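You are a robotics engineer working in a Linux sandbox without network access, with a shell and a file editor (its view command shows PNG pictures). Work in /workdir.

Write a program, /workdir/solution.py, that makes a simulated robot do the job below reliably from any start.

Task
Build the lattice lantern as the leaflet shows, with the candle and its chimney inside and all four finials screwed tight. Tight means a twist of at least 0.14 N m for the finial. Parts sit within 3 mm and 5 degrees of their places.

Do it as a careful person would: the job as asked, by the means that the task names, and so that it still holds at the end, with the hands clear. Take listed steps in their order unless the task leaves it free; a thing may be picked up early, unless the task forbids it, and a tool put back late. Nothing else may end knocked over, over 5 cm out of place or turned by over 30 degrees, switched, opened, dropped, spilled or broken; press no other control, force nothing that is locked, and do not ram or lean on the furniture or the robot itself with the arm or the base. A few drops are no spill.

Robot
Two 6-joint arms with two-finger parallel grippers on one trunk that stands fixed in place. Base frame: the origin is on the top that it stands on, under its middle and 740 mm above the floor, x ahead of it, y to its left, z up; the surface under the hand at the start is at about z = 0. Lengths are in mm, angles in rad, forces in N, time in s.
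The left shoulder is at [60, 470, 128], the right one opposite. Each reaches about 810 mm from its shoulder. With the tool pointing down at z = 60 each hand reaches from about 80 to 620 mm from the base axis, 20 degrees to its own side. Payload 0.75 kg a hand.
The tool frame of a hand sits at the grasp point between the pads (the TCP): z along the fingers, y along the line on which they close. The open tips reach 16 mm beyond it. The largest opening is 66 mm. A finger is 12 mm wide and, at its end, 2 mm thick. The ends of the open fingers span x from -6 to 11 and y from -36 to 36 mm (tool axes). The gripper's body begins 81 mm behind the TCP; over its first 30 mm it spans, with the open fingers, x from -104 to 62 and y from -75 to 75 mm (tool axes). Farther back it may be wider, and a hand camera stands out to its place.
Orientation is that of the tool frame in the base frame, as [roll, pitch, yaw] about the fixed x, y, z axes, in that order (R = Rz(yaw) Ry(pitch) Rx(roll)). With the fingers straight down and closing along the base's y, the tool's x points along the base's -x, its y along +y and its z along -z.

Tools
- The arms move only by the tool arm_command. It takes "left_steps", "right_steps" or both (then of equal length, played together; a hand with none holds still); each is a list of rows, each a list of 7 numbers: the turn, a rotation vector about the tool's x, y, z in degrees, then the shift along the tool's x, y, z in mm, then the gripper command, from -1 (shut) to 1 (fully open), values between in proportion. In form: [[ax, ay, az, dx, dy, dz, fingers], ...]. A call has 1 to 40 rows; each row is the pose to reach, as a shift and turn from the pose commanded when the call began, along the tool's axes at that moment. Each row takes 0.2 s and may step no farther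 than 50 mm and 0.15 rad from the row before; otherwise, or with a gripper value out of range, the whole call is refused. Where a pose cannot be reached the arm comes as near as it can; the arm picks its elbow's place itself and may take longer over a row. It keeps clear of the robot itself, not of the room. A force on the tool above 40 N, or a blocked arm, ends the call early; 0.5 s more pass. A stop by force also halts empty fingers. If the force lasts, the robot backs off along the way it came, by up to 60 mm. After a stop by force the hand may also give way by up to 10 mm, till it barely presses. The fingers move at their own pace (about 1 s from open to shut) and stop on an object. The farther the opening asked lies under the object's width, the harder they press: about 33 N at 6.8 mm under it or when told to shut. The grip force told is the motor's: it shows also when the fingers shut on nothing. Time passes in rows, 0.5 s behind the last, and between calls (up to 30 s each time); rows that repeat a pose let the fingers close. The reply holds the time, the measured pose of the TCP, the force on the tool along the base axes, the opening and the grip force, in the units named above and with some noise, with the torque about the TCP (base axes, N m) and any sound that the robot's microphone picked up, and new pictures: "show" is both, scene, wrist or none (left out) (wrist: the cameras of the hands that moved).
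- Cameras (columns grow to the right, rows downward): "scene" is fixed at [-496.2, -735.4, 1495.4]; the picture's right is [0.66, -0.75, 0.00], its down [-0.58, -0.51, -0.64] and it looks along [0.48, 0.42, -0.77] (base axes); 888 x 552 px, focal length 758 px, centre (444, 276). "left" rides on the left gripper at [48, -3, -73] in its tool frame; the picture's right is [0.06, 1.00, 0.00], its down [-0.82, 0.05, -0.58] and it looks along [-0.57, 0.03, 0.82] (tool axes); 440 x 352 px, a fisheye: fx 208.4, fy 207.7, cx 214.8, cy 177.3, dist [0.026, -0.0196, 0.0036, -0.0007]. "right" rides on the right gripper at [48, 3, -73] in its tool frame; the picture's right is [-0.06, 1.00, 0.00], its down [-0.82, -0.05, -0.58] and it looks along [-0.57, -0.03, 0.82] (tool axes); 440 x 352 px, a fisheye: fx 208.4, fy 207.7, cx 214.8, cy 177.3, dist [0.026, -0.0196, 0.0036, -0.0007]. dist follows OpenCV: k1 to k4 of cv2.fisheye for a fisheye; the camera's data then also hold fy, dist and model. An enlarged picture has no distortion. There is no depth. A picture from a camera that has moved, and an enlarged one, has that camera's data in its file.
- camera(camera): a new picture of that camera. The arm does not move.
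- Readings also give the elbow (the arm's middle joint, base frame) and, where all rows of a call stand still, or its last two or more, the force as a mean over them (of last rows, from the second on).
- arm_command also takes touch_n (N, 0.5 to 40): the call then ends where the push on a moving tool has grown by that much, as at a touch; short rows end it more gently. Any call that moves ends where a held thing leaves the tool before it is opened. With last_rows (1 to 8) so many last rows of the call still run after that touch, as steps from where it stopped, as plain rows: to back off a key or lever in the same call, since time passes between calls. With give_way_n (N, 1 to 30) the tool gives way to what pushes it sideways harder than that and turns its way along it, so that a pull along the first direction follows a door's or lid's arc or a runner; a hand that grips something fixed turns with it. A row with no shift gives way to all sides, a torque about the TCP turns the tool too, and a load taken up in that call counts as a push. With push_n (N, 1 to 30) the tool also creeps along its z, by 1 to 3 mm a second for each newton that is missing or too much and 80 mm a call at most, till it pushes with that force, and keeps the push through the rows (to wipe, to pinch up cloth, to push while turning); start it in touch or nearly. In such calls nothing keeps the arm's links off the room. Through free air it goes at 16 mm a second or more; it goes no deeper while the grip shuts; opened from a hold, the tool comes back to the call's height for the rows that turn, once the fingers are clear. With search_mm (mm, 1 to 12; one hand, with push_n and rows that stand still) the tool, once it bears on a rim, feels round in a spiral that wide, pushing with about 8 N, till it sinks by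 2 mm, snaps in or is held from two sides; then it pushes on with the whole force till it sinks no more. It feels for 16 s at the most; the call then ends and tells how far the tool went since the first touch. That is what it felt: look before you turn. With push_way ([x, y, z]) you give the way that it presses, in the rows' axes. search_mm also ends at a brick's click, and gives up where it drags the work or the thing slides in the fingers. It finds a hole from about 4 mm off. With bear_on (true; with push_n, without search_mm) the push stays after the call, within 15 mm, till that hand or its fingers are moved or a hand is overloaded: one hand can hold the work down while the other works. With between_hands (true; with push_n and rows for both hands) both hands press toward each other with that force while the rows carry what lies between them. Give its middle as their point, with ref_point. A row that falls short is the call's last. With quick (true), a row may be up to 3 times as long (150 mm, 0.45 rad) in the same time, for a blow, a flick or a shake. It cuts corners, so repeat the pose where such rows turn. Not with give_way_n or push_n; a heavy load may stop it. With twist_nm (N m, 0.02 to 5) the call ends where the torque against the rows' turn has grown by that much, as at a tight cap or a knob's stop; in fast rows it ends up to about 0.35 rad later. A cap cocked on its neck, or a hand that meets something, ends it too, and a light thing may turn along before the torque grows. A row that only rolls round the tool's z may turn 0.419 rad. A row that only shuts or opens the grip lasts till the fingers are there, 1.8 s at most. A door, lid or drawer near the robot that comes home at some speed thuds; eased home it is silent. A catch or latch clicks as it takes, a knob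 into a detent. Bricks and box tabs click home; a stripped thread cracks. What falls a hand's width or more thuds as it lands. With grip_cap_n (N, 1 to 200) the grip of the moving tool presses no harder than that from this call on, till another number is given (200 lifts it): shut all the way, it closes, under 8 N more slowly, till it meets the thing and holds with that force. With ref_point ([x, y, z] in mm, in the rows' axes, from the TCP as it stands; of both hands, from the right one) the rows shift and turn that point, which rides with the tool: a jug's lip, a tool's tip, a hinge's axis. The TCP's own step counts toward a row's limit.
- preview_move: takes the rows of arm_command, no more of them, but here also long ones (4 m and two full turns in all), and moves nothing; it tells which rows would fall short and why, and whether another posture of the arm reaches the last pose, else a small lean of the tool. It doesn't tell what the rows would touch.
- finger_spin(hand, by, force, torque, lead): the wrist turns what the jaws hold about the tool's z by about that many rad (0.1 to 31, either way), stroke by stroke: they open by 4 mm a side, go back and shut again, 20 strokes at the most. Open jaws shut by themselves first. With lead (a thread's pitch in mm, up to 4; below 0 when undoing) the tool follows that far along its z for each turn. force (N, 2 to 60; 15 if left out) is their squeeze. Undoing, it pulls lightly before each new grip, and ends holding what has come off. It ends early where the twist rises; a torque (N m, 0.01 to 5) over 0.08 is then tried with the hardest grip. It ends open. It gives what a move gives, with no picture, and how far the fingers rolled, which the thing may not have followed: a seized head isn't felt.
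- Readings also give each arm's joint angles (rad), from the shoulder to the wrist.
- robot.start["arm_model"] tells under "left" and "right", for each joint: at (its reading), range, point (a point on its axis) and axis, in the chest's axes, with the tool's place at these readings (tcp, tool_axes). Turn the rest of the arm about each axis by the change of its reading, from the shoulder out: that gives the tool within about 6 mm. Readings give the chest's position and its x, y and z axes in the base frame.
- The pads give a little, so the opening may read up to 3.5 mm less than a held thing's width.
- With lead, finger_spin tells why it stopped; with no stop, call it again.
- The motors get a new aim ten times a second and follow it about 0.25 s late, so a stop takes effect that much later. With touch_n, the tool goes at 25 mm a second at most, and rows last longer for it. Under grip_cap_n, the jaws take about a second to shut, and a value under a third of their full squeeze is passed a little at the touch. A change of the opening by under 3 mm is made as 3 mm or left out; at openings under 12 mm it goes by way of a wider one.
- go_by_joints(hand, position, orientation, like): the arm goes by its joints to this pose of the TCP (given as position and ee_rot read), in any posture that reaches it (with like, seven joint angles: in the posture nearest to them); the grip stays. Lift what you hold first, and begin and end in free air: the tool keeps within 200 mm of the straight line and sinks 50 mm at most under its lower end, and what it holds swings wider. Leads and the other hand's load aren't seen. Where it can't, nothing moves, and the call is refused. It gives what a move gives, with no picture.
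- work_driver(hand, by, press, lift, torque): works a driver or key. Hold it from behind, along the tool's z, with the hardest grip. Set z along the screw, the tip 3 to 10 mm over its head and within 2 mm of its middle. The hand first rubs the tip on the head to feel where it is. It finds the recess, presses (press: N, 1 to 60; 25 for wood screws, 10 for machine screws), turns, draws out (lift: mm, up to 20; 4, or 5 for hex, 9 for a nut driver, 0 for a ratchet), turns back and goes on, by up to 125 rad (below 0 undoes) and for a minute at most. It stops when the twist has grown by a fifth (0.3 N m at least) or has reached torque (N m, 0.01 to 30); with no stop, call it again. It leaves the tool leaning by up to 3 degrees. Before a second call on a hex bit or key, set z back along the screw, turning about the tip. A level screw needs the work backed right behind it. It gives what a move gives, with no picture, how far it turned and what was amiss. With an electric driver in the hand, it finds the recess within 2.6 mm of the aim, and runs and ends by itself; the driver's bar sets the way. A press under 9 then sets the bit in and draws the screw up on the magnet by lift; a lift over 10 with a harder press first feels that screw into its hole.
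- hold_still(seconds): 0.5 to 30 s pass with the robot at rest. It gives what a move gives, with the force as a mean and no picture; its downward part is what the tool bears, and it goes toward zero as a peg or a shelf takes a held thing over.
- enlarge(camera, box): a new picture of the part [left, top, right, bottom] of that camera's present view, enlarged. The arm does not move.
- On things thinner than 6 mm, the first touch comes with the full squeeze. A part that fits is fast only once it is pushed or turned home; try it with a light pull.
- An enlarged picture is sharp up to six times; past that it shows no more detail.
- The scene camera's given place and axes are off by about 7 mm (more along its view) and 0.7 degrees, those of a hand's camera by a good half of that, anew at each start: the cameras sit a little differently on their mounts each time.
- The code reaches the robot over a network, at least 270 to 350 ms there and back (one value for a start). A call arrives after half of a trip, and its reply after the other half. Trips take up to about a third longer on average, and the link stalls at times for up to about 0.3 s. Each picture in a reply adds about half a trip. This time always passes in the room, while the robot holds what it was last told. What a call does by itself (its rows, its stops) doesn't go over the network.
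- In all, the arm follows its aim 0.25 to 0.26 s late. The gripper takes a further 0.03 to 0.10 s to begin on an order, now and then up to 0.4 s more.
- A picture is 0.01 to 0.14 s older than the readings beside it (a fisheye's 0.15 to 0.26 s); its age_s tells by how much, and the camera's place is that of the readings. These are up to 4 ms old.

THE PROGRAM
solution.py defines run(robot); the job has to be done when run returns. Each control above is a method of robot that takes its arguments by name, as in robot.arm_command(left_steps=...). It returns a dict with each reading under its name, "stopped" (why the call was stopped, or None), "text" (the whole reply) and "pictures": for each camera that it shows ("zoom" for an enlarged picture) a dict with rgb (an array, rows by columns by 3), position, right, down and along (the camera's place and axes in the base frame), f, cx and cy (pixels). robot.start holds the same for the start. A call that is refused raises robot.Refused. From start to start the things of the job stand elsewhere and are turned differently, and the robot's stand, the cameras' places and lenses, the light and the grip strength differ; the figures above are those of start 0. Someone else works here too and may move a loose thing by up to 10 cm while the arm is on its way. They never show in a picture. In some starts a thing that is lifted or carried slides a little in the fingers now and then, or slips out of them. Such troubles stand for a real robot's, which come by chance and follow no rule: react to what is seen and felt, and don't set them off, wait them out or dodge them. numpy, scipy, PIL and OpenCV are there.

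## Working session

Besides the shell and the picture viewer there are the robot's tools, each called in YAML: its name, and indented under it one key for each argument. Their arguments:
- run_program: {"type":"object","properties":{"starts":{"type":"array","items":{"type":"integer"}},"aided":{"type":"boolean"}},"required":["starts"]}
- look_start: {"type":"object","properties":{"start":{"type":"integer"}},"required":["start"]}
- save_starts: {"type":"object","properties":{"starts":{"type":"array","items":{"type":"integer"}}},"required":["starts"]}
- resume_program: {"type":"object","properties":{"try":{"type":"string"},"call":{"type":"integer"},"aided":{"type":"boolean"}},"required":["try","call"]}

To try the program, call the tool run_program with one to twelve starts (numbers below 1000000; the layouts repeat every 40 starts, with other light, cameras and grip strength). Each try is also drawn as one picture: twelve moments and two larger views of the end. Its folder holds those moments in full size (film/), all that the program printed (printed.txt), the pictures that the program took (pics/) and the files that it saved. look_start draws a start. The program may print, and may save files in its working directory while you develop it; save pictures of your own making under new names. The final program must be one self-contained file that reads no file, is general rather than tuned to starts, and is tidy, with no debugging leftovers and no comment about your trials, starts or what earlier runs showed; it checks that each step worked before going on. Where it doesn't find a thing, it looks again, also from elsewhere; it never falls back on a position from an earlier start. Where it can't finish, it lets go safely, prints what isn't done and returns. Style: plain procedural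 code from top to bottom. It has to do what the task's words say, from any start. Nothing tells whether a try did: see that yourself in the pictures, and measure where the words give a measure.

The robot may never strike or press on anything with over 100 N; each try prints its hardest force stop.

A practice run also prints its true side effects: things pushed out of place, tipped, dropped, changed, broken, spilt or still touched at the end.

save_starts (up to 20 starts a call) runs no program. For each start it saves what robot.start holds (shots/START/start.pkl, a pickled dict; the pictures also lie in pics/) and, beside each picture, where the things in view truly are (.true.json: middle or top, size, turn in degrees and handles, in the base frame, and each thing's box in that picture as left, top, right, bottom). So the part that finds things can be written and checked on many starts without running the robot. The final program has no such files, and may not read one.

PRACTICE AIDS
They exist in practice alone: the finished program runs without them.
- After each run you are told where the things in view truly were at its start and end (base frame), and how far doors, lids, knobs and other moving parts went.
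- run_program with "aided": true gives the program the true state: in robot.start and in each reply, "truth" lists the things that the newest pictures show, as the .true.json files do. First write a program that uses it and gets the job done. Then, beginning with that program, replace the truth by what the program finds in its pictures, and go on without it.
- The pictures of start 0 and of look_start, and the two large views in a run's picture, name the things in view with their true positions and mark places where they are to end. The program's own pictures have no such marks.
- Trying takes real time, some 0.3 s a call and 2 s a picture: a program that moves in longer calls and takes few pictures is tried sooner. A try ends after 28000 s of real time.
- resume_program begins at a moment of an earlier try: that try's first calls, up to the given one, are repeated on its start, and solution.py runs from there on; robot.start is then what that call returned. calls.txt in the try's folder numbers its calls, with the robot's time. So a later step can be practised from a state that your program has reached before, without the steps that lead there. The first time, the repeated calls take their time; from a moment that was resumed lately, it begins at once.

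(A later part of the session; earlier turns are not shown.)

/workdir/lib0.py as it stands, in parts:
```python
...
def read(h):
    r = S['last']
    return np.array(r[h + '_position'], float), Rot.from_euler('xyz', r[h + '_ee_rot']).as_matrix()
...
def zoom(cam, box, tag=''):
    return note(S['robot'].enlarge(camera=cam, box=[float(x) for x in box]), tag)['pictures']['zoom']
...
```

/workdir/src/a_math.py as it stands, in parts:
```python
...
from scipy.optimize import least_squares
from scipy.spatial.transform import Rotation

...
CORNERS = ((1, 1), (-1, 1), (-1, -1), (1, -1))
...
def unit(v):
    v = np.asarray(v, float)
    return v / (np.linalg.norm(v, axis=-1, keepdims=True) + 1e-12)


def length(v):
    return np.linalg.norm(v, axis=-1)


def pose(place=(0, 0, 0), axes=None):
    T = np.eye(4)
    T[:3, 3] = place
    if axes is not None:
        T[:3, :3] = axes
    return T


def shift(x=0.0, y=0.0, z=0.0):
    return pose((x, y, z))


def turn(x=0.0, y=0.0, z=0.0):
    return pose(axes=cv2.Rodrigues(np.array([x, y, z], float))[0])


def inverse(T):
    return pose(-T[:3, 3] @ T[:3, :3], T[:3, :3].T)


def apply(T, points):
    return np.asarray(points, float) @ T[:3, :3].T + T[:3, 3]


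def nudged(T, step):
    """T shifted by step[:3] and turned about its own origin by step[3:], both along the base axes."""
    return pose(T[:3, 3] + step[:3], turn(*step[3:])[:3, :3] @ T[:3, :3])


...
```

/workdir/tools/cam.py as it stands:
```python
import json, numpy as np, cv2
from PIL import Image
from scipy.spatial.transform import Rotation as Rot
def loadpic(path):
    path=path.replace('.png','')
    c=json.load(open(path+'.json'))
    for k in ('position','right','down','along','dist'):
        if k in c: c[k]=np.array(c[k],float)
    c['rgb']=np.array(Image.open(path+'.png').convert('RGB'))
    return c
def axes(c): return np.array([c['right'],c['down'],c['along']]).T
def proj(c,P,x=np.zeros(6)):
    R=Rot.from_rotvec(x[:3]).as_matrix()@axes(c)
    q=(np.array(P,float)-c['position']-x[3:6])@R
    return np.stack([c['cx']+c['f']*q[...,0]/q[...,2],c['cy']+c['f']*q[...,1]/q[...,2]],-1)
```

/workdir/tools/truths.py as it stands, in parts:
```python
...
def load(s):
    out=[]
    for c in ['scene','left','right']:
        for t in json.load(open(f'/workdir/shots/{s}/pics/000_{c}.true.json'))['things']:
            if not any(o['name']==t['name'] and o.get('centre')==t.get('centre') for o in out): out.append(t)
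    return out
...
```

View /tmp/m1.png

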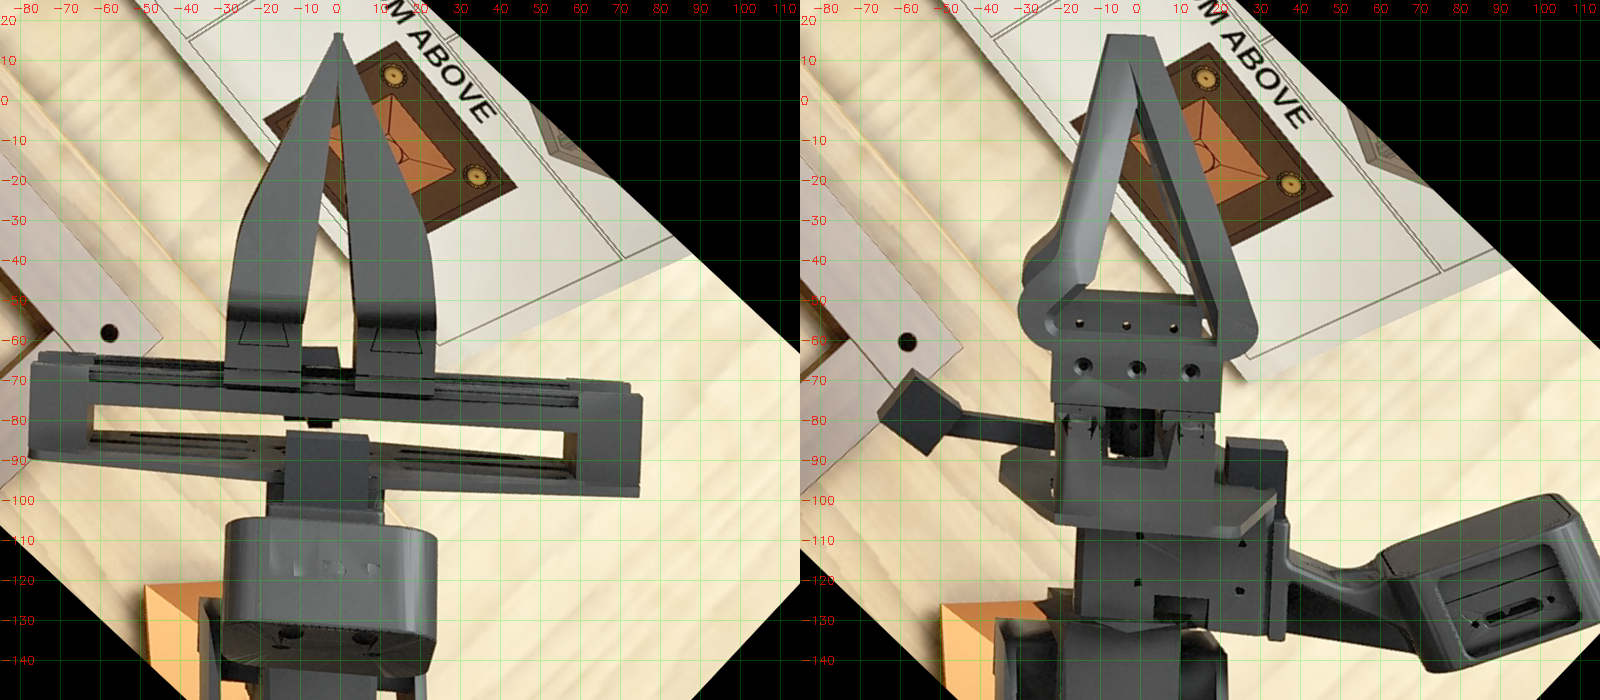

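View /tmp/m.png

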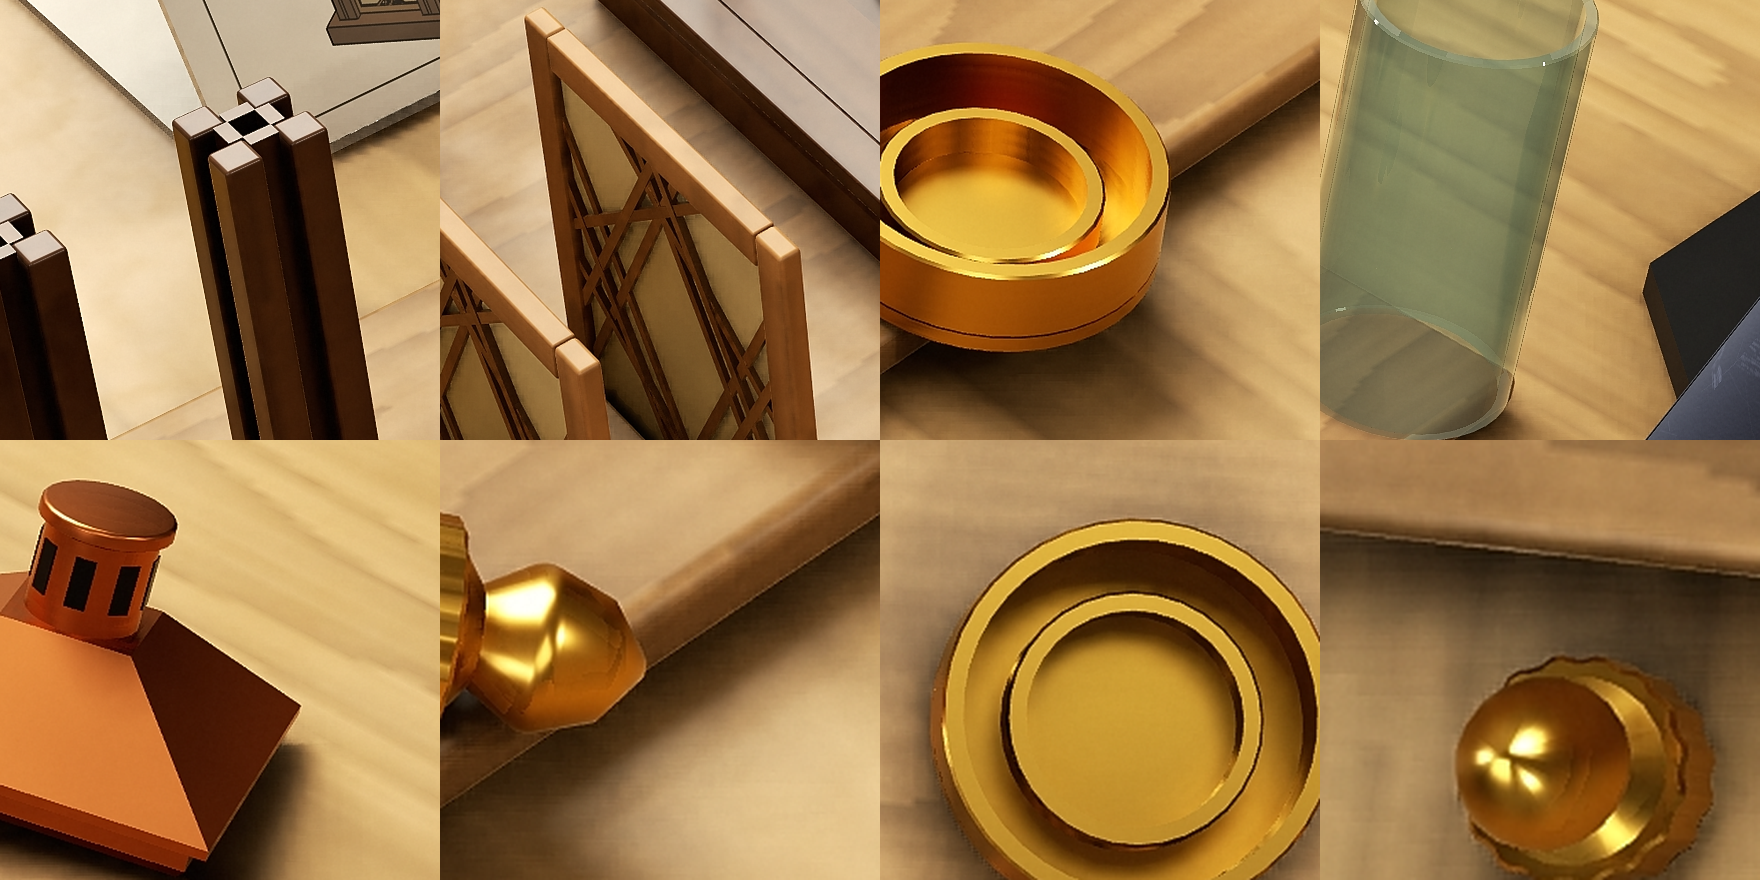

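```bash
cd /workdir; sed -i 's/^from scipy.spatial.transform import Rotation/from scipy.spatial import ConvexHull\nfrom scipy.spatial.transform import Rotation/' src/a_math.py
cat > src/b_shapes.py <<'E'


# ---------------------------------------------------------------- shapes of the parts and of the robot

def block(x0, x1, y0, y1, z0, z1):
    return [(x, y, z) for x in (x0, x1) for y in (y0, y1) for z in (z0, z1)]


def drum(radius, z0, z1, x=0.0, y=0.0, sides=12):
    angles = np.arange(sides) * 2 * np.pi / sides
    return [(x + radius * np.cos(a), y + radius * np.sin(a), z) for a in angles for z in (z0, z1)]


def square(half, z, x=0.0, y=0.0):
    return [(x + a * half, y + b * half, z) for a, b in CORNERS]


def outline(points):
    return list(zip(points, points[1:] + points[:1]))


def lathe(profile, x=0.0, y=0.0):
    """The cones of a turned shape, from its (radius, height) pairs."""
    return [(x, y, *a, *b) for a, b in zip(profile, profile[1:])]


def along(a, b, spacing):
    count = max(1, round(length(np.subtract(b, a)) / spacing))
    return np.asarray(a) + np.outer((np.arange(count) + 0.5) / count, np.subtract(b, a))


def solid(corners):
    """A convex solid: its planes, points along its edges and a sphere round it."""
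    corners = np.array(corners, float)
    hull = ConvexHull(corners)
    points = [corners]
    for face, triangle in enumerate(hull.simplices):
        for k, neighbour in enumerate(hull.neighbors[face]):
            if face < neighbour and hull.equations[face, :3] @ hull.equations[neighbour, :3] < 0.999:
                points.append(along(*corners[np.delete(triangle, k)], 8))
    middle = (corners.min(0) + corners.max(0)) / 2
    return {"planes": np.unique(hull.equations.round(5), axis=0), "points": np.vstack(points), "middle": middle,
            "radius": length(corners - middle).max(), "corners": corners}


def shape(solids, lines=(), rings=(), cones=(), spacing=3.0):
    """Solids for hiding and clearance; straight edges, circles (x, y, z, radius) and cones to look for."""
    points, ways = [np.zeros((0, 3))], [np.zeros((0, 3))]
    for a, b in lines:
        points.append(along(a, b, spacing))
        ways.append(np.tile(unit(np.subtract(b, a)), (len(points[-1]), 1)))
    for x, y, z, radius in rings:
        angles = np.linspace(0, 2 * np.pi, max(12, round(2 * np.pi * radius / spacing)), endpoint=False)
        points.append(np.c_[x + radius * np.cos(angles), y + radius * np.sin(angles), z + 0 * angles])
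        ways.append(np.c_[-np.sin(angles), np.cos(angles), 0 * angles])
    return {"solids": [solid(s) for s in solids], "corners": np.vstack(solids), "points": np.vstack(points),
            "ways": np.vstack(ways), "cones": cones, "spacing": spacing}
E
cat > src/c_vision.py <<'E'


# ---------------------------------------------------------------- pictures and the fitting of shapes to them

def camera_pose(picture):
    axes = np.array([picture["right"], picture["down"], picture["along"]], float).T
    return pose(picture["position"], Rotation.from_matrix(axes).as_matrix())


def make_view(picture, T):
    """A picture without distortion, ready for the search for edges; T is where its camera is believed to be."""
    rgb = cv2.GaussianBlur(np.asarray(picture["rgb"], np.float32), (0, 0), 0.7)
    return {"T": T, "f": picture["f"], "centre": np.array([picture["cx"], picture["cy"]]) - 0.5, "rgb": rgb,
            "dx": cv2.Sobel(rgb, -1, 1, 0, scale=0.125), "dy": cv2.Sobel(rgb, -1, 0, 1, scale=0.125), "robot": []}


def project(view, points):
    local = apply(inverse(view["T"]), points)
    return view["centre"] + view["f"] * local[..., :2] / np.maximum(local[..., 2:], 1.0)


def rays(view, pixels):
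    flat = (np.asarray(pixels, float) - view["centre"]) / view["f"]
    return unit(np.concatenate([flat, np.ones_like(flat[..., :1])], -1) @ view["T"][:3, :3].T)


def inside(view, pixels, margin=3):
    return np.all((pixels > margin) & (pixels < np.array(view["rgb"].shape[1::-1]) - 1 - margin), -1)


def sample(image, pixels):
    pixels = pixels.astype(np.float32)
    return cv2.remap(image, pixels[..., 0], pixels[..., 1], cv2.INTER_LINEAR, borderMode=cv2.BORDER_CONSTANT)


def contour(thing, eye):
    """Points on the edges and on the outline of a thing as seen from eye, with the direction of the edge at each."""
    form = SHAPES[thing["kind"]]
    ex, ey, ez = apply(inverse(thing["T"]), eye)
    points, ways = [form["points"]], [form["ways"]]
    for x, y, r0, z0, r1, z1 in form["cones"]:
        cosine = (r0 + (r1 - r0) / (z1 - z0) * (ez - z0)) / (np.hypot(ex - x, ey - y) + 1e-6)
        for sign in (-1, 1) if abs(cosine) < 0.95 else ():
            angle = np.arctan2(ey - y, ex - x) + sign * np.arccos(cosine)
            a, b = [np.array([x + r * np.cos(angle), y + r * np.sin(angle), z]) for r, z in ((r0, z0), (r1, z1))]
            points.append(along(a, b, form["spacing"]))
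            ways.append(np.tile(unit(b - a), (len(points[-1]), 1)))
    return apply(thing["T"], np.vstack(points)), np.vstack(ways) @ thing["T"][:3, :3].T


def hidden(eye, points, things):
    """Which of the points the things hide from eye."""
    covered = np.zeros(len(points), bool)
    for thing in things:
        back = inverse(thing["T"])
        start = apply(back, eye)
        sight = apply(back, points) - start
        ways = unit(sight)
        for body in SHAPES[thing["kind"]]["solids"]:
            to_middle = body["middle"] - start
            near = np.flatnonzero(~covered & (to_middle @ to_middle - (ways @ to_middle) ** 2 < body["radius"] ** 2))
            if len(near):
                outside = body["planes"] @ np.r_[start, 1] + thing.get("shrink", 0.5)
                slope = sight[near] @ body["planes"][:, :3].T
                crossing = -outside / np.where(np.abs(slope) < 1e-9, 1e-9, slope)
                enter = np.where(slope < 0, crossing, 0.03).max(1)
                leave = np.where(slope >= 0, crossing, 1).min(1)
                covered[near] = np.maximum(enter, 0.03) < np.minimum(leave, 1)
    return covered


def find_edges(view, thing, things, reach):
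    """Look across the thing's visible contour, reach mm either way, for the strongest edges that run along it."""
    eye = view["T"][:3, 3]
    points, ways = contour(thing, eye)
    pixels = project(view, points)
    local = apply(inverse(view["T"]), points)
    keep = inside(view, pixels) & (local[:, 2] > 15) & (np.abs(np.sum(unit(points - eye) * ways, 1)) < 0.99)
    keep[keep] = ~hidden(eye, points[keep], things + view["robot"])
    if keep.sum() < 4:
        return None
    points, ways, pixels, local = points[keep], ways[keep], pixels[keep], local[keep]
    stride = project(view, points + 0.1 * ways) - pixels
    tangent = unit(stride)
    normal = tangent[:, ::-1] * (1, -1)
    slope = np.c_[normal, -np.sum(normal * local[:, :2], 1) / local[:, 2]] * view["f"] / local[:, 2:]
    scale = length(slope)
    span = int(np.clip(reach * np.percentile(scale, 80), 4, 70))
    strip = pixels[:, None] + np.arange(-span, span + 1)[:, None] * normal[:, None]
    dx, dy = [sum(sample(view[d], strip + k * tangent[:, None]) for k in (-2, 0, 2)) / 3 for d in ("dx", "dy")]
    across = length(dx * normal[:, None, :1] + dy * normal[:, None, 1:])
    clean = np.maximum(across - 1.5 * length(dx * tangent[:, None, :1] + dy * tangent[:, None, 1:]) - 0.7, 0)
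    strength = clean / (clean + 2.5 + 0.04 * sample(view["rgb"], strip).mean(2))
    before, here, after = across[:, :-2], across[:, 1:-1], across[:, 2:]
    strength = strength[:, 1:-1] * ((here > before) & (here >= after))
    offset = np.arange(1 - span, span) + np.clip((after - before) / (2 * np.abs(2 * here - before - after) + 1e-6), -1, 1)
    best = np.argsort(-strength, 1)[:, :6]
    return {"view": view, "thing": thing, "points": points, "slope": slope @ view["T"][:3, :3].T, "scale": scale,
            "offset": np.take_along_axis(offset, best, 1), "strength": np.take_along_axis(strength, best, 1),
            "weight": np.minimum(1, length(stride) * 10 * SHAPES[thing["kind"]]["spacing"] / 4)}


def freedom(members, spread, about=None, axes=None):
    """Things or views that may move as one: by about spread (three shifts, three turns), round the point about."""
    basis = np.kron(np.eye(2), np.eye(3) if axes is None else axes) * np.array(spread, float)
    basis = basis[:, np.flatnonzero(spread)]
    return {"members": members, "basis": basis, "moved": np.zeros(basis.shape[1]),
            "about": np.array(members[0]["T"][:3, 3] if about is None else about, float)}


def edge_slopes(edges, free):
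    """How far, in pixels, each contour point goes across its edge for each of the free motions."""
    sign = sum((member is edges["thing"]) - (member is edges["view"]) for member in free["members"])
    return sign * np.c_[edges["slope"], np.cross(edges["points"] - free["about"], edges["slope"])] @ free["basis"]


def fit(views, targets, things, frees, reaches=(6, 2.5, 1.5)):
    """Move what is free till the targets' contours lie on edges in the views. Gives the share that does, 0 to 1."""
    things = things + [t for t in targets if not any(t is other for other in things)]
    random = np.random.default_rng(0)
    for stage, reach in enumerate(reaches):
        found = [e for e in (find_edges(v, t, things, reach) for v in views for t in targets) if e]
        if not found:
            return 0.0
        offset, strength, weight, scale = [np.concatenate([e[key] for e in found])
                                           for key in ("offset", "strength", "weight", "scale")]
        slopes = np.vstack([np.hstack([edge_slopes(e, free) for free in frees]) for e in found])
        moved = np.concatenate([free["moved"] for free in frees])
        sharp = np.hypot(0.7, 0.25 * scale)
        steps = np.zeros((1, len(moved)))
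        if stage == 0 and reach > 3:
            few = slice(None, None, 1 + len(weight) // 300)
            trials = random.normal(size=(1200, len(moved))) * random.uniform(0.4, 1.3, (1200, 1))
            blur = np.hypot(sharp, 0.1 * reach * scale)[few]
            scores = match(trials, slopes[few], offset[few], strength[few], blur)[0] @ weight[few]
            steps = np.vstack([steps, trials[np.argsort(-scores)[:24]]])
        for blur in np.array([0.2, 0.15, 0.1, 0.07, 0.04, 0.02, 0, 0]) * reach:
            score, goal = match(steps, slopes, offset, strength, np.hypot(sharp, blur * scale))
            pull = slopes.T * (score * weight / (2 * np.hypot(sharp, blur * scale)) ** 2)[:, None]
            stiffness = pull @ slopes + np.eye(len(moved))
            steps = np.linalg.solve(stiffness, pull @ goal[..., None] - moved[:, None])[..., 0]
        score = match(steps, slopes, offset, strength, 1.3 * sharp)[0] * weight
        best = np.argmax(score.sum(1) / weight.sum() - 0.002 * length(steps + moved) ** 2)
        doubt, first = np.linalg.inv(stiffness[best]), 0
        for free in frees:
            own = slice(first, first + len(free["moved"]))
            step = free["basis"] @ steps[best, own]
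            motion = nudged(pose(free["about"]), step) @ pose(-free["about"])
            for member in free["members"]:
                for part in [member] + member.get("own", []):
                    part["T"] = motion @ part["T"]
            free.update(moved=free["moved"] + steps[best, own], about=free["about"] + step[:3],
                        doubt=np.sqrt(np.diag(free["basis"] @ doubt[own, own] @ free["basis"].T)))
            first = own.stop
    for item in views + targets:
        mine = np.concatenate([[item is e["view"] or item is e["thing"]] * len(e["weight"]) for e in found])
        item["seen"] = weight[mine].sum()
        item["support"] = score[best, mine].sum() / (item["seen"] + 3)
    return score[best].sum() / (weight.sum() + 3)
E
cat > tools/dev.py <<'E'
import sys,glob,json,pickle,time
sys.path.insert(0,'/workdir/tools')
from cam import loadpic
def overlay(view,targets,things=(),scale=1,col=(0,255,0)):
    im=cv2.resize(np.clip(view['rgb'],0,255).astype(np.uint8),None,fx=scale,fy=scale,interpolation=cv2.INTER_CUBIC)
    eye=view['T'][:3,3]
    for t in targets:
        P,_=contour(t,eye)
        if not len(P): continue
        P=P[~hidden(eye,P,list(things)+list(targets)+view['robot'])]
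        P=P[apply(inverse(view['T']),P)[:,2]>10]
        for u,v in (project(view,P)+.5)*scale-.5:
            if abs(u)<5000 and abs(v)<5000: cv2.circle(im,(int(u*16),int(v*16)),10,col,-1,cv2.LINE_AA,4)
    return im
def sheet(ims,cols,name='/tmp/m.png',labels=None):
    h=max(i.shape[0] for i in ims);w=max(i.shape[1] for i in ims)
    W=np.zeros((h*((len(ims)+cols-1)//cols),w*cols,3),np.uint8)
    for k,i in enumerate(ims):
        W[h*(k//cols):h*(k//cols)+i.shape[0],w*(k%cols):w*(k%cols)+i.shape[1]]=i
        if labels: cv2.putText(W,str(labels[k]),(w*(k%cols)+3,h*(k//cols)+14),0,.5,(0,80,255),2)
    cv2.imwrite(name,W[...,::-1])
np.set_printoptions(suppress=True,linewidth=200,precision=2)
E
cat > tools/geo_base.py <<'E'
for f in ('src/a_math.py','src/b_shapes.py','src/c_vision.py','tools/dev.py'): exec(open('/workdir/'+f).read())
def base(hw=75,top=18,pk=11.7,rr=2.5,tip=161,ri=27,ro=32,rz=19):
    return shape([block(-hw,hw,-hw,hw,0,top)]+[drum(rr,14,tip,52*a,52*b,6) for a,b in CORNERS],
      outline(square(hw,top))+[l for a,b in CORNERS for l in outline(square(pk,top,52*a,52*b))],
      [(0,0,rz,ri),(0,0,rz,ro)]+[(52*a,52*b,tip,1.6) for a,b in CORNERS],
      [c for a,b in CORNERS for c in lathe([(rr,20),(rr,tip-2)],52*a,52*b)])
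SHAPES={'base':base()}
if __name__=='__main__':
  V=[]
  for run,B in (('007_start2',(325,10,12)),('007_start0',(375,10,12))):
    for f in sorted(glob.glob(f'/workdir/runs/{run}/pics/*zoom.png')):
        c=loadpic(f); v=make_view(c,camera_pose(c)); b={'kind':'base','T':pose(B)}
        t=time.time()
        fr=freedom([v],[6,6,6,.035,.035,.035]); s=fit([v],[b],[],[fr],(30,8,3,1.5))
        s=fit([v],[b],[],[fr],(7,3,1.5))
        v['b']=b; v['file']=f; v['given']=camera_pose(c); V.append(v)
    print([round(float(v['support']),2) for v in V[-45:]],time.time()-t)
  sheet([overlay(v,[v['b']]) for v in V[1:9]],4)
  pickle.dump([{k:v[k] for k in ('T','file','given','support','b')} for v in V],open('/tmp/basefits.pkl','wb'))
E
python3 tools/geo_base.py
```

```text
Traceback (most recent call last):
  File "/workdir/tools/geo_base.py", line 14, in <module>
    fr=freedom([v],[6,6,6,.035,.035,.035]); s=fit([v],[b],[],[fr],(30,8,3,1.5))
                                              ~~~^^^^^^^^^^^^^^^^^^^^^^^^^^^^^^
  File "<string>", line 135, in fit
NameError: name 'match' is not defined
```

View /tmp/m.png

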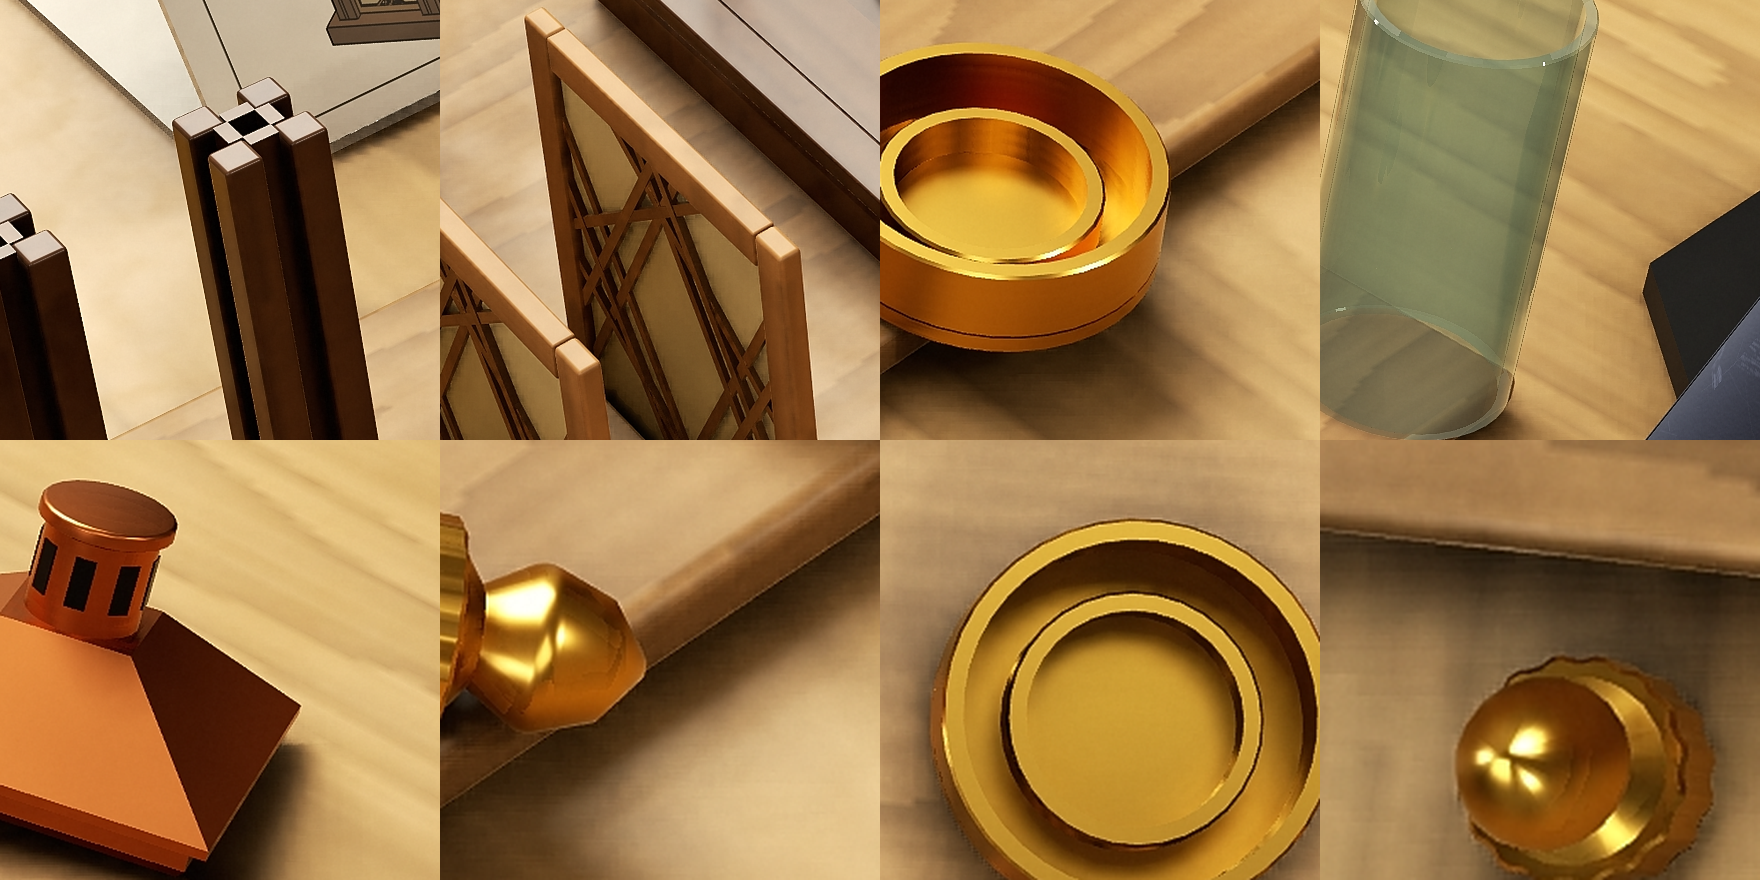

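```bash
cd /workdir; python3 - <<'E'
s=open('src/c_vision.py').read()
s=s.replace('''def fit(views''','''def match(steps, slopes, offset, strength, blur):
    """For each trial step and contour point: how well an edge matches it, and where that edge is."""
    score = strength * np.exp(-0.5 * ((offset - (steps @ slopes.T)[..., None]) / blur[:, None]) ** 2)
    return score.max(2), offset[np.arange(len(offset)), score.argmax(2)]


def fit(views''')
open('src/c_vision.py','w').write(s)
E
export OMP_NUM_THREADS=1; python3 tools/geo_base.py
```

```text
[0.67, 0.48, 0.54, 0.49, 0.39, 0.61, 0.61, 0.62, 0.58, 0.58, 0.63, 0.66, 0.63, 0.6, 0.66, 0.64, 0.66, 0.56, 0.56, 0.52, 0.57, 0.58, 0.46, 0.63, 0.58, 0.5, 0.59, 0.52, 0.53, 0.53, 0.51, 0.63, 0.64, 0.54, 0.56, 0.58, 0.6, 0.51, 0.51, 0.47, 0.59, 0.63, 0.62, 0.56, 0.6] 0.14586186408996582
[0.67, 0.57, 0.57, 0.51, 0.65, 0.62, 0.63, 0.6, 0.54, 0.61, 0.6, 0.66, 0.6, 0.59, 0.55, 0.59, 0.65, 0.69, 0.63, 0.58, 0.63, 0.56, 0.54, 0.66, 0.65, 0.67, 0.66, 0.6, 0.63, 0.52, 0.61, 0.53, 0.67, 0.64, 0.6, 0.65, 0.64, 0.63, 0.66, 0.65, 0.69, 0.61, 0.64, 0.64, 0.61] 0.15380477905273438
```

```bash
cd /workdir; export OMP_NUM_THREADS=1; cat > /tmp/g.py <<'E'
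__name__='x'
exec(open('/workdir/tools/geo_base.py').read())
F=pickle.load(open('/tmp/basefits.pkl','rb'))
V=[]
for f in F[::3]:
    v=make_view(loadpic(f['file']),f['T']); v['b']=f['b']; V.append(v)
P=dict(hw=75,top=18,pk=11.7,rr=2.5,tip=161,ri=27,ro=32,rz=19)
def sc(P,keep=False):
    SHAPES['base']=base(**P); s=0
    for v in V:
        T=v['T']; s+=fit([v],[v['b']],[],[freedom([v],[3,3,3,.01,.01,.01])],(2.5,))
        if not keep: v['T']=T
    return s/len(V)
for it,d in enumerate((1,.5,.3)):
    for k in P:
        if k=='top': continue
        dd=d*(.4 if k in('rr',) else 1)
        xs=P[k]+np.array([-1,0,1])*dd; ys=[sc({**P,k:x}) for x in xs]
        a=ys[0]+ys[2]-2*ys[1]
        P[k]=float(P[k]+dd*np.clip((ys[0]-ys[2])/(2*a),-1,1)) if a<0 else float(xs[np.argmax(ys)])
    print({k:round(x,2) for k,x in P.items()},sc(P,True))
sheet([overlay(v,[v['b']],scale=2)[:880,:880] if i else overlay(v,[v['b']],scale=2)[100:980,450:1330] for i,v in enumerate(V[0:2])],2)
E
python3 /tmp/g.py
```

```text
{'hw': 74.76, 'top': 18, 'pk': 11.44, 'rr': 2.33, 'tip': 160.0, 'ri': 28.0, 'ro': 33.0, 'rz': 18.55} 0.6281839926033967
{'hw': 74.73, 'top': 18, 'pk': 11.39, 'rr': 2.32, 'tip': 159.5, 'ri': 28.44, 'ro': 33.16, 'rz': 18.69} 0.63381886902388
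{'hw': 74.73, 'top': 18, 'pk': 11.38, 'rr': 2.32, 'tip': 159.2, 'ri': 28.74, 'ro': 33.19, 'rz': 18.84} 0.6366564389005489
```

View /tmp/m.png

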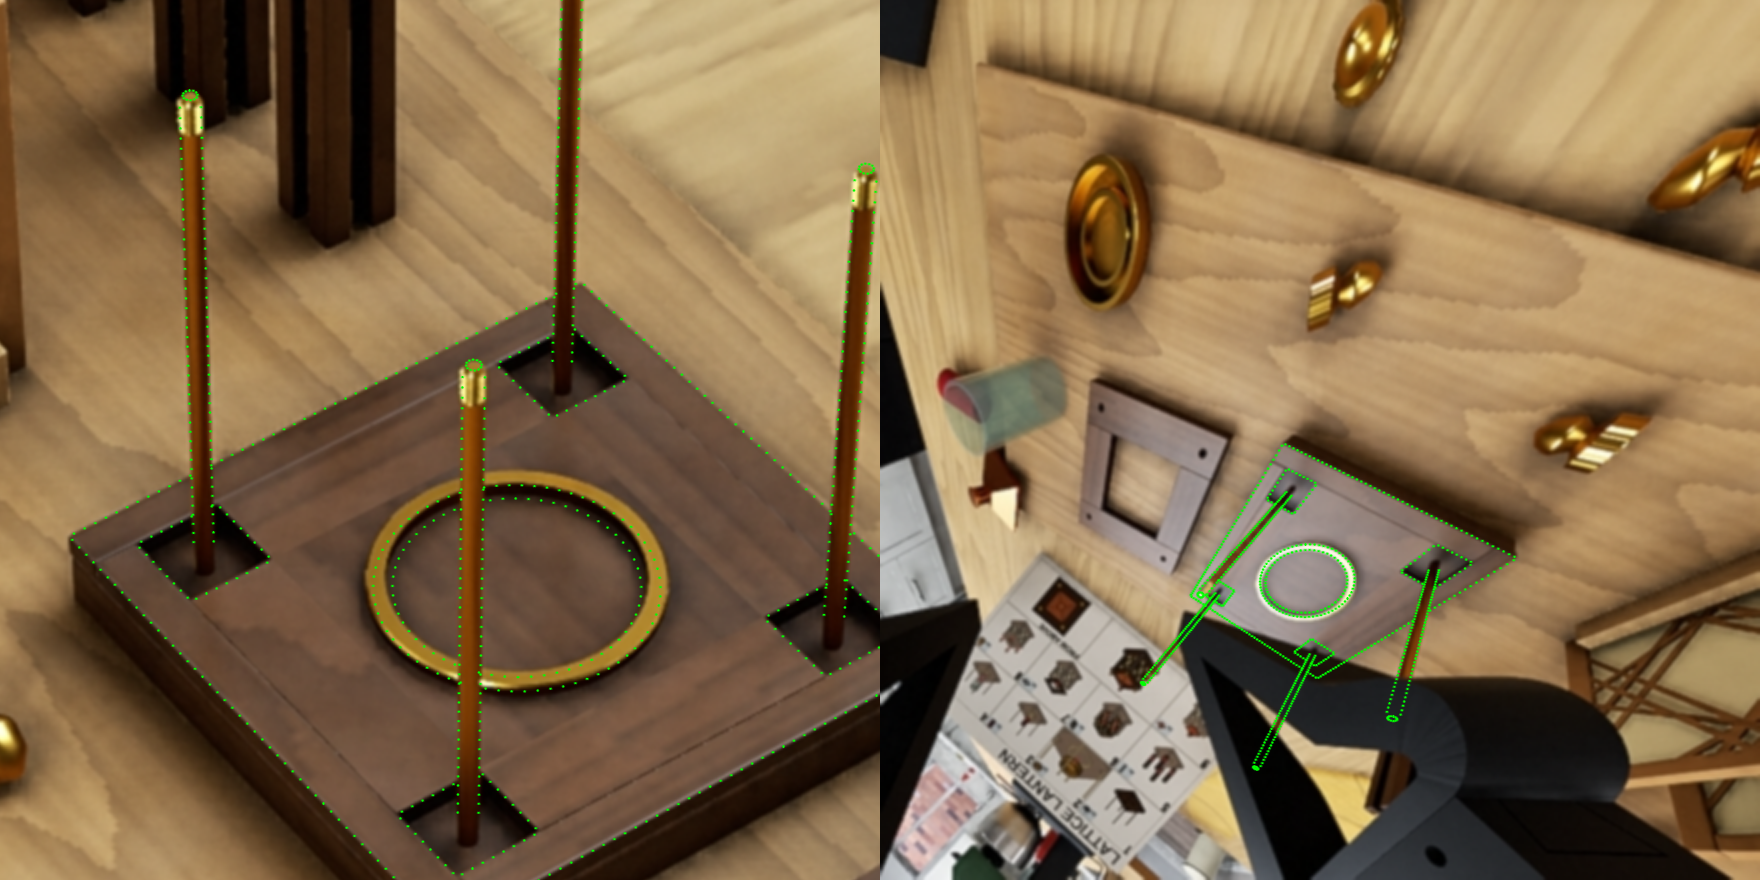

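```bash
cd /workdir; export OMP_NUM_THREADS=1; sed -i 's/^P=dict(.*/P=dict(hw=74.75,top=18,pk=11.4,rr=2.35,tip=159,ri=30.5,ro=35,rz=21)/; s/enumerate((1,.5,.3))/enumerate((.5,.4,.3))/' /tmp/g.py; python3 /tmp/g.py | tail -1 &
cat > tools/geo_parts.py <<'E'
__name__='x'
exec(open('/workdir/tools/geo_base.py').read())
def post(h=11,g=3.2,c=6,b=3.2):
    m=(h+g)/2;k=(h-g)/2
    return shape([block(a*g,a*h,e*g,e*h,0,125) for a,e in CORNERS]+[block(-c,c,-c,c,0,125)],
      [l for a,e in CORNERS for l in outline(square(k,125,a*m,e*m))]+outline(square(b,125))+[((a*c,-g,125),(a*c,g,125)) for a in (-1,1)]+[((-g,a*c,125),(g,a*c,125)) for a in (-1,1)]+
      [((a*x,e*y,85),(a*x,e*y,125)) for a,e in CORNERS for x,y in ((h,h),(h,g),(g,h))],spacing=1)
def panel(w=45.5,t=2.5,bar=8):
    return shape([block(-w,w,-t,t,0,118)],[l for y in (-t,t) for l in outline([(-w,y,0),(w,y,0),(w,y,118),(-w,y,118)])+outline([(-w+bar,y,bar),(w-bar,y,bar),(w-bar,y,118-bar),(-w+bar,y,118-bar)])],spacing=2)
def cup(ro=30,ri=27,r2=19,r3=16.5,z2=13):
    return shape([drum(29,0,4)],[],[(0,0,18,ro),(0,0,18,ri),(0,0,z2,r2),(0,0,z2,r3),(0,0,0,30)],lathe([(30,0),(30,18)]),2)
def chimney(ro=26,ri=24):
    return shape([drum(2,0,4)],[],[(0,0,105,ro),(0,0,105,ri),(0,0,0,ro)],lathe([(26,0),(26,105)]),2)
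def frame(op=35,hr=3.2,hp=52,hw=67):
    return shape([block(-hw,hw,op,hw,0,12),block(-hw,hw,-op,-hw,0,12),block(op,hw,-hw,hw,0,12),block(-op,-hw,-hw,hw,0,12)],outline(square(hw,12))+outline(square(op,12)),[(a*hp,b*hp,12,hr) for a,b in CORNERS],spacing=1.5)
def hood(sp=34,z0=6,z1=30,top=12,r=11,rc=13,zc=49):
    lo,hi=square(40,z0),square(top,z1)
    return shape([lo+hi,drum(r,z1,zc),drum(rc,zc,52),block(-sp,sp,-sp,sp,0,z0)],outline(lo)+list(zip(lo,hi))+outline(square(sp,0))+outline(hi),[(0,0,52,rc),(0,0,zc,rc),(0,0,z1,r)],lathe([(r,z1),(r,zc)]),1.5)
def finial(zf=10,rn=5,zn=14,ra=8,za=21,rb=6,zb=26,rt=1):
    return shape([drum(11,0,zf),drum(rn,zn,zn)+drum(ra,za,za)+drum(rb,zb,zb)+drum(rt,30,30)],[],[(0,0,0,10.8),(0,0,zf,10.8)],lathe([(10.8,0),(10.8,zf)])+lathe([(rn,zn),(ra,za),(rb,zb),(rt,30)]),1)
def lean(yaw,tilt): return turn(z=np.radians(yaw))@turn(y=np.radians(tilt))
def views(run,idx): 
    Z=sorted(glob.glob(f'/workdir/runs/{run}/pics/*zoom.png'))
    return [make_view(loadpic(Z[i]),camera_pose(loadpic(Z[i]))) for i in idx]
SHAPES['base']=base(74.75,18,11.4,2.35,159,30.5,35,21)
W={}
for s,run,idx in ((16,'009_start16',range(13)),(19,'009_start19',range(13)),(1,'003_start1',[6,7,8,9,10])):
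    V=views(run,idx); b={'kind':'base','T':shift(325,10,12)}
    SHAPES['post']=post()
    fr=freedom(V,[15,15,15,.015,.015,.015],about=(325,10,30)); fit(V,[b],[],[fr],(40,8,3)); fit(V,[b],[],[fr],(20,8,3))
    print(s,fit(V,[b]+[{'kind':'post','T':shift(380,y,12)} for y in (160,215,270,325)],[],[fr],(3,2,1.5)))
    W[s]=V
def thing(k,c,R,h): return {'kind':k,'T':pose(c)@R@shift(z=-h/2)}
I=np.eye(4); Z=lambda a: turn(z=np.radians(a))
jobs={'post':[(16,(380,160,75),I,125),(16,(380,215,75),I,125),(19,(380,160,75),I,125),(19,(380,215,75),I,125)],
'panel':[(16,(240,160,71),I,118),(1,(240,160,71),I,118),(19,(240,160,71),I,118)],
'cup':[(16,(162,-138,21),I,18),(19,(208,-150,21),I,18)],
'chimney':[(16,(174,-342,65),I,105),(19,(224,-348,65),I,105)],
'frame':[(16,(360,-170,18),I,12),(19,(360,-170,18),I,12),(1,(401,-168,18),Z(-19),12)],
'hood':[(19,(366,-356,38),Z(141),52),(1,(159,-149,38),Z(-71),52),(16,(344,-383,35),turn(x=.21)@Z(-156),52)],
'finial':[(19,(135,294,15),I,30)]+[(s,c,[lean(y,t) for y in range(0,360,15)],30) for s,c,t in ((19,(216,49,21),102),(19,(435,179,21),102),(16,(157,6,21),102),(16,(215,-219,21),102),(1,(161,79,21),102),(16,(150,69,13),149))]}
import inspect
ims=[]
for k,J in jobs.items():
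    fn=globals()[k]; P={n:p.default for n,p in inspect.signature(fn).parameters.items()}
    SHAPES[k]=fn(); TT=[]
    for s,c,R,h in J:
        best=None
        for r in (R if isinstance(R,list) else [R]):
            t=thing(k,c,r,h); q=fit(W[s],[t],[],[freedom([t],[1.5,1.5,.5,.02,.02,.06],about=c)],(4,2))
            if best is None or q>best[0]: best=(q,t)
        TT.append((s,best[1],c))
    def sc(P,keep=False):
        SHAPES[k]=fn(**P); q=0
        for s,t,c in TT:
            T=t['T']; q+=fit(W[s],[t],[],[freedom([t],[1,1,.2,.01,.01,.03],about=c)],(2,))
            if not keep: t['T']=T
        return q/len(TT)
    for d in (1,.5,.25):
        for n in P:
            xs=P[n]+np.array([-2,-1,0,1,2])*d; xs=xs[xs>0.3]; ys=[sc({**P,n:x}) for x in xs]; P[n]=float(xs[np.argmax(ys)])
        q=sc(P,True)
    print(k,P,round(q,2))
    if k=='finial': print([np.degrees(np.arctan2(t['T'][1,2],t['T'][0,2])).round() for s,t,c in TT])
    for s,t,c in (TT[-1:] if k=='hood' else TT[1:4:2] if k=='finial' else TT[:1]):
        c=np.array(c)+(0,0,55 if k=='post' else 0)
        v=min(W[s],key=lambda v: length(project(v,c)-(444,276))); u=project(v,c); z={'post':2.5,'finial':2.5,'hood':.9,'frame':.8,'chimney':.8}.get(k,1.2)
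        ims.append(cv2.getRectSubPix(overlay(v,[t],scale=z),(440,440),tuple(u*z)))
sheet(ims,4)
E
python3 tools/geo_parts.py; wait
```

```text
{'hw': 74.69, 'top': 18, 'pk': 11.36, 'rr': 2.32, 'tip': 157.87, 'ri': 30.33, 'ro': 34.71, 'rz': 21.97} 0.6924291407078041
16 0.5978751384710287
19 0.6799040647335574
1 0.6289117434131646
post {'h': 10.75, 'g': 3.45, 'c': 6.0, 'b': 2.95} 0.61
panel {'w': 45.0, 't': 2.5, 'bar': 8.0} 0.57
cup {'ro': 29.5, 'ri': 26.75, 'r2': 19.0, 'r3': 16.5, 'z2': 12.0} 0.69
chimney {'ro': 26.0, 'ri': 26.0} 0.5
frame {'op': 37.0, 'hr': 3.45, 'hp': 51.75, 'hw': 66.5} 0.66Traceback (most recent call last):
  File "/workdir/tools/geo_parts.py", line 61, in <module>
    xs=P[n]+np.array([-2,-1,0,1,2])*d; xs=xs[xs>0.3]; ys=[sc({**P,n:x}) for x in xs]; P[n]=float(xs[np.argmax(ys)])
                                                          ~~^^^^^^^^^^^
  File "/workdir/tools/geo_parts.py", line 54, in sc
    SHAPES[k]=fn(**P); q=0
              ~~^^^^^
  File "/workdir/tools/geo_parts.py", line 18, in hood
    return shape([lo+hi,drum(r,z1,zc),drum(rc,zc,52),block(-sp,sp,-sp,sp,0,z0)],outline(lo)+list(zip(lo,hi))+outline(square(sp,0))+outline(hi),[(0,0,52,rc),(0,0,zc,rc),(0,0,z1,r)],lathe([(r,z1),(r,zc)]),1.5)
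  File "<string>", line 56, in shape
  File "<string>", line 35, in solid
  File "scipy/spatial/_qhull.pyx", line 2492, in scipy.spatial._qhull.ConvexHull.__init__
  File "scipy/spatial/_qhull.pyx", line 356, in scipy.spatial._qhull._Qhull.__init__
scipy.spatial._qhull.QhullError: QH6154 Qhull precision error: Initial simplex is flat (facet 1 is coplanar with the interior point)

While executing:  | qhull i Qt
Options selected for Qhull 2020.2.r 2020/08/31:
  run-id 789312529  incidence  Qtriangulate  _pre-merge  _zero-centrum
  _max-width 24  Error-roundoff 6.3e-14  _one-merge 4.4e-13
  _near-inside 2.2e-12  Visible-distance 1.3e-13  U-max-coplanar 1.3e-13
  Width-outside 2.5e-13  _wide-facet 7.5e-13  _maxoutside 5e-13

The input to qhull appears to be less than 3 dimensional, or a
computation has overflowed.

Qhull could not construct a clearly convex simplex from points:
- p6(v4): 7.3e-16    12    52
- p18(v3): -2.2e-15   -12    52
- p0(v2):    12     0    52
- p12(v1):   -12 1.5e-15    52

The center point is coplanar with a facet, or a vertex is coplanar
with a neighboring facet.  The maximum round off error for
computing distances is 6.3e-14.  The center point, facets and distances
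to the center point are as follows:

center point -4.441e-16 3.674e-16       52

facet p18 p0 p12 distance=    0
facet p6 p0 p12 distance=    0
facet p6 p18 p12 distance=    0
facet p6 p18 p0 distance=    0

These points either have a maximum or minimum x-coordinate, or
they maximize the determinant for k coordinates.  Trial points
are first selected from points that maximize a coordinate.

The min and max coordinates for each dimension are:
  0:       -12        12  difference=   24
  1:       -12        12  difference=   24
  2:        52        52  difference=    0

If the input should be full dimensional, you have several options that
may determine an initial simplex:
  - use 'QJ'  to joggle the input and make it full dimensional
  - use 'QbB' to scale the points to the unit cube
  - use 'QR0' to randomly rotate the input for different maximum points
  - use 'Qs'  to search all points for the initial simplex
  - use 'En'  to specify a maximum roundoff error less than 6.3e-14.
  - trace execution with 'T3' to see the determinant for each point.

If the input is lower dimensional:
  - use 'QJ' to joggle the input and make it full dimensional
  - use 'Qbk:0Bk:0' to delete coordinate k from the input.  You should
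    pick the coordinate with the least range.  The hull will have the
    correct topology.
  - determine the flat containing the points, rotate the points
    into a coordinate plane, and delete the other coordinates.
  - add one or more points to make the input full dimensional.
```

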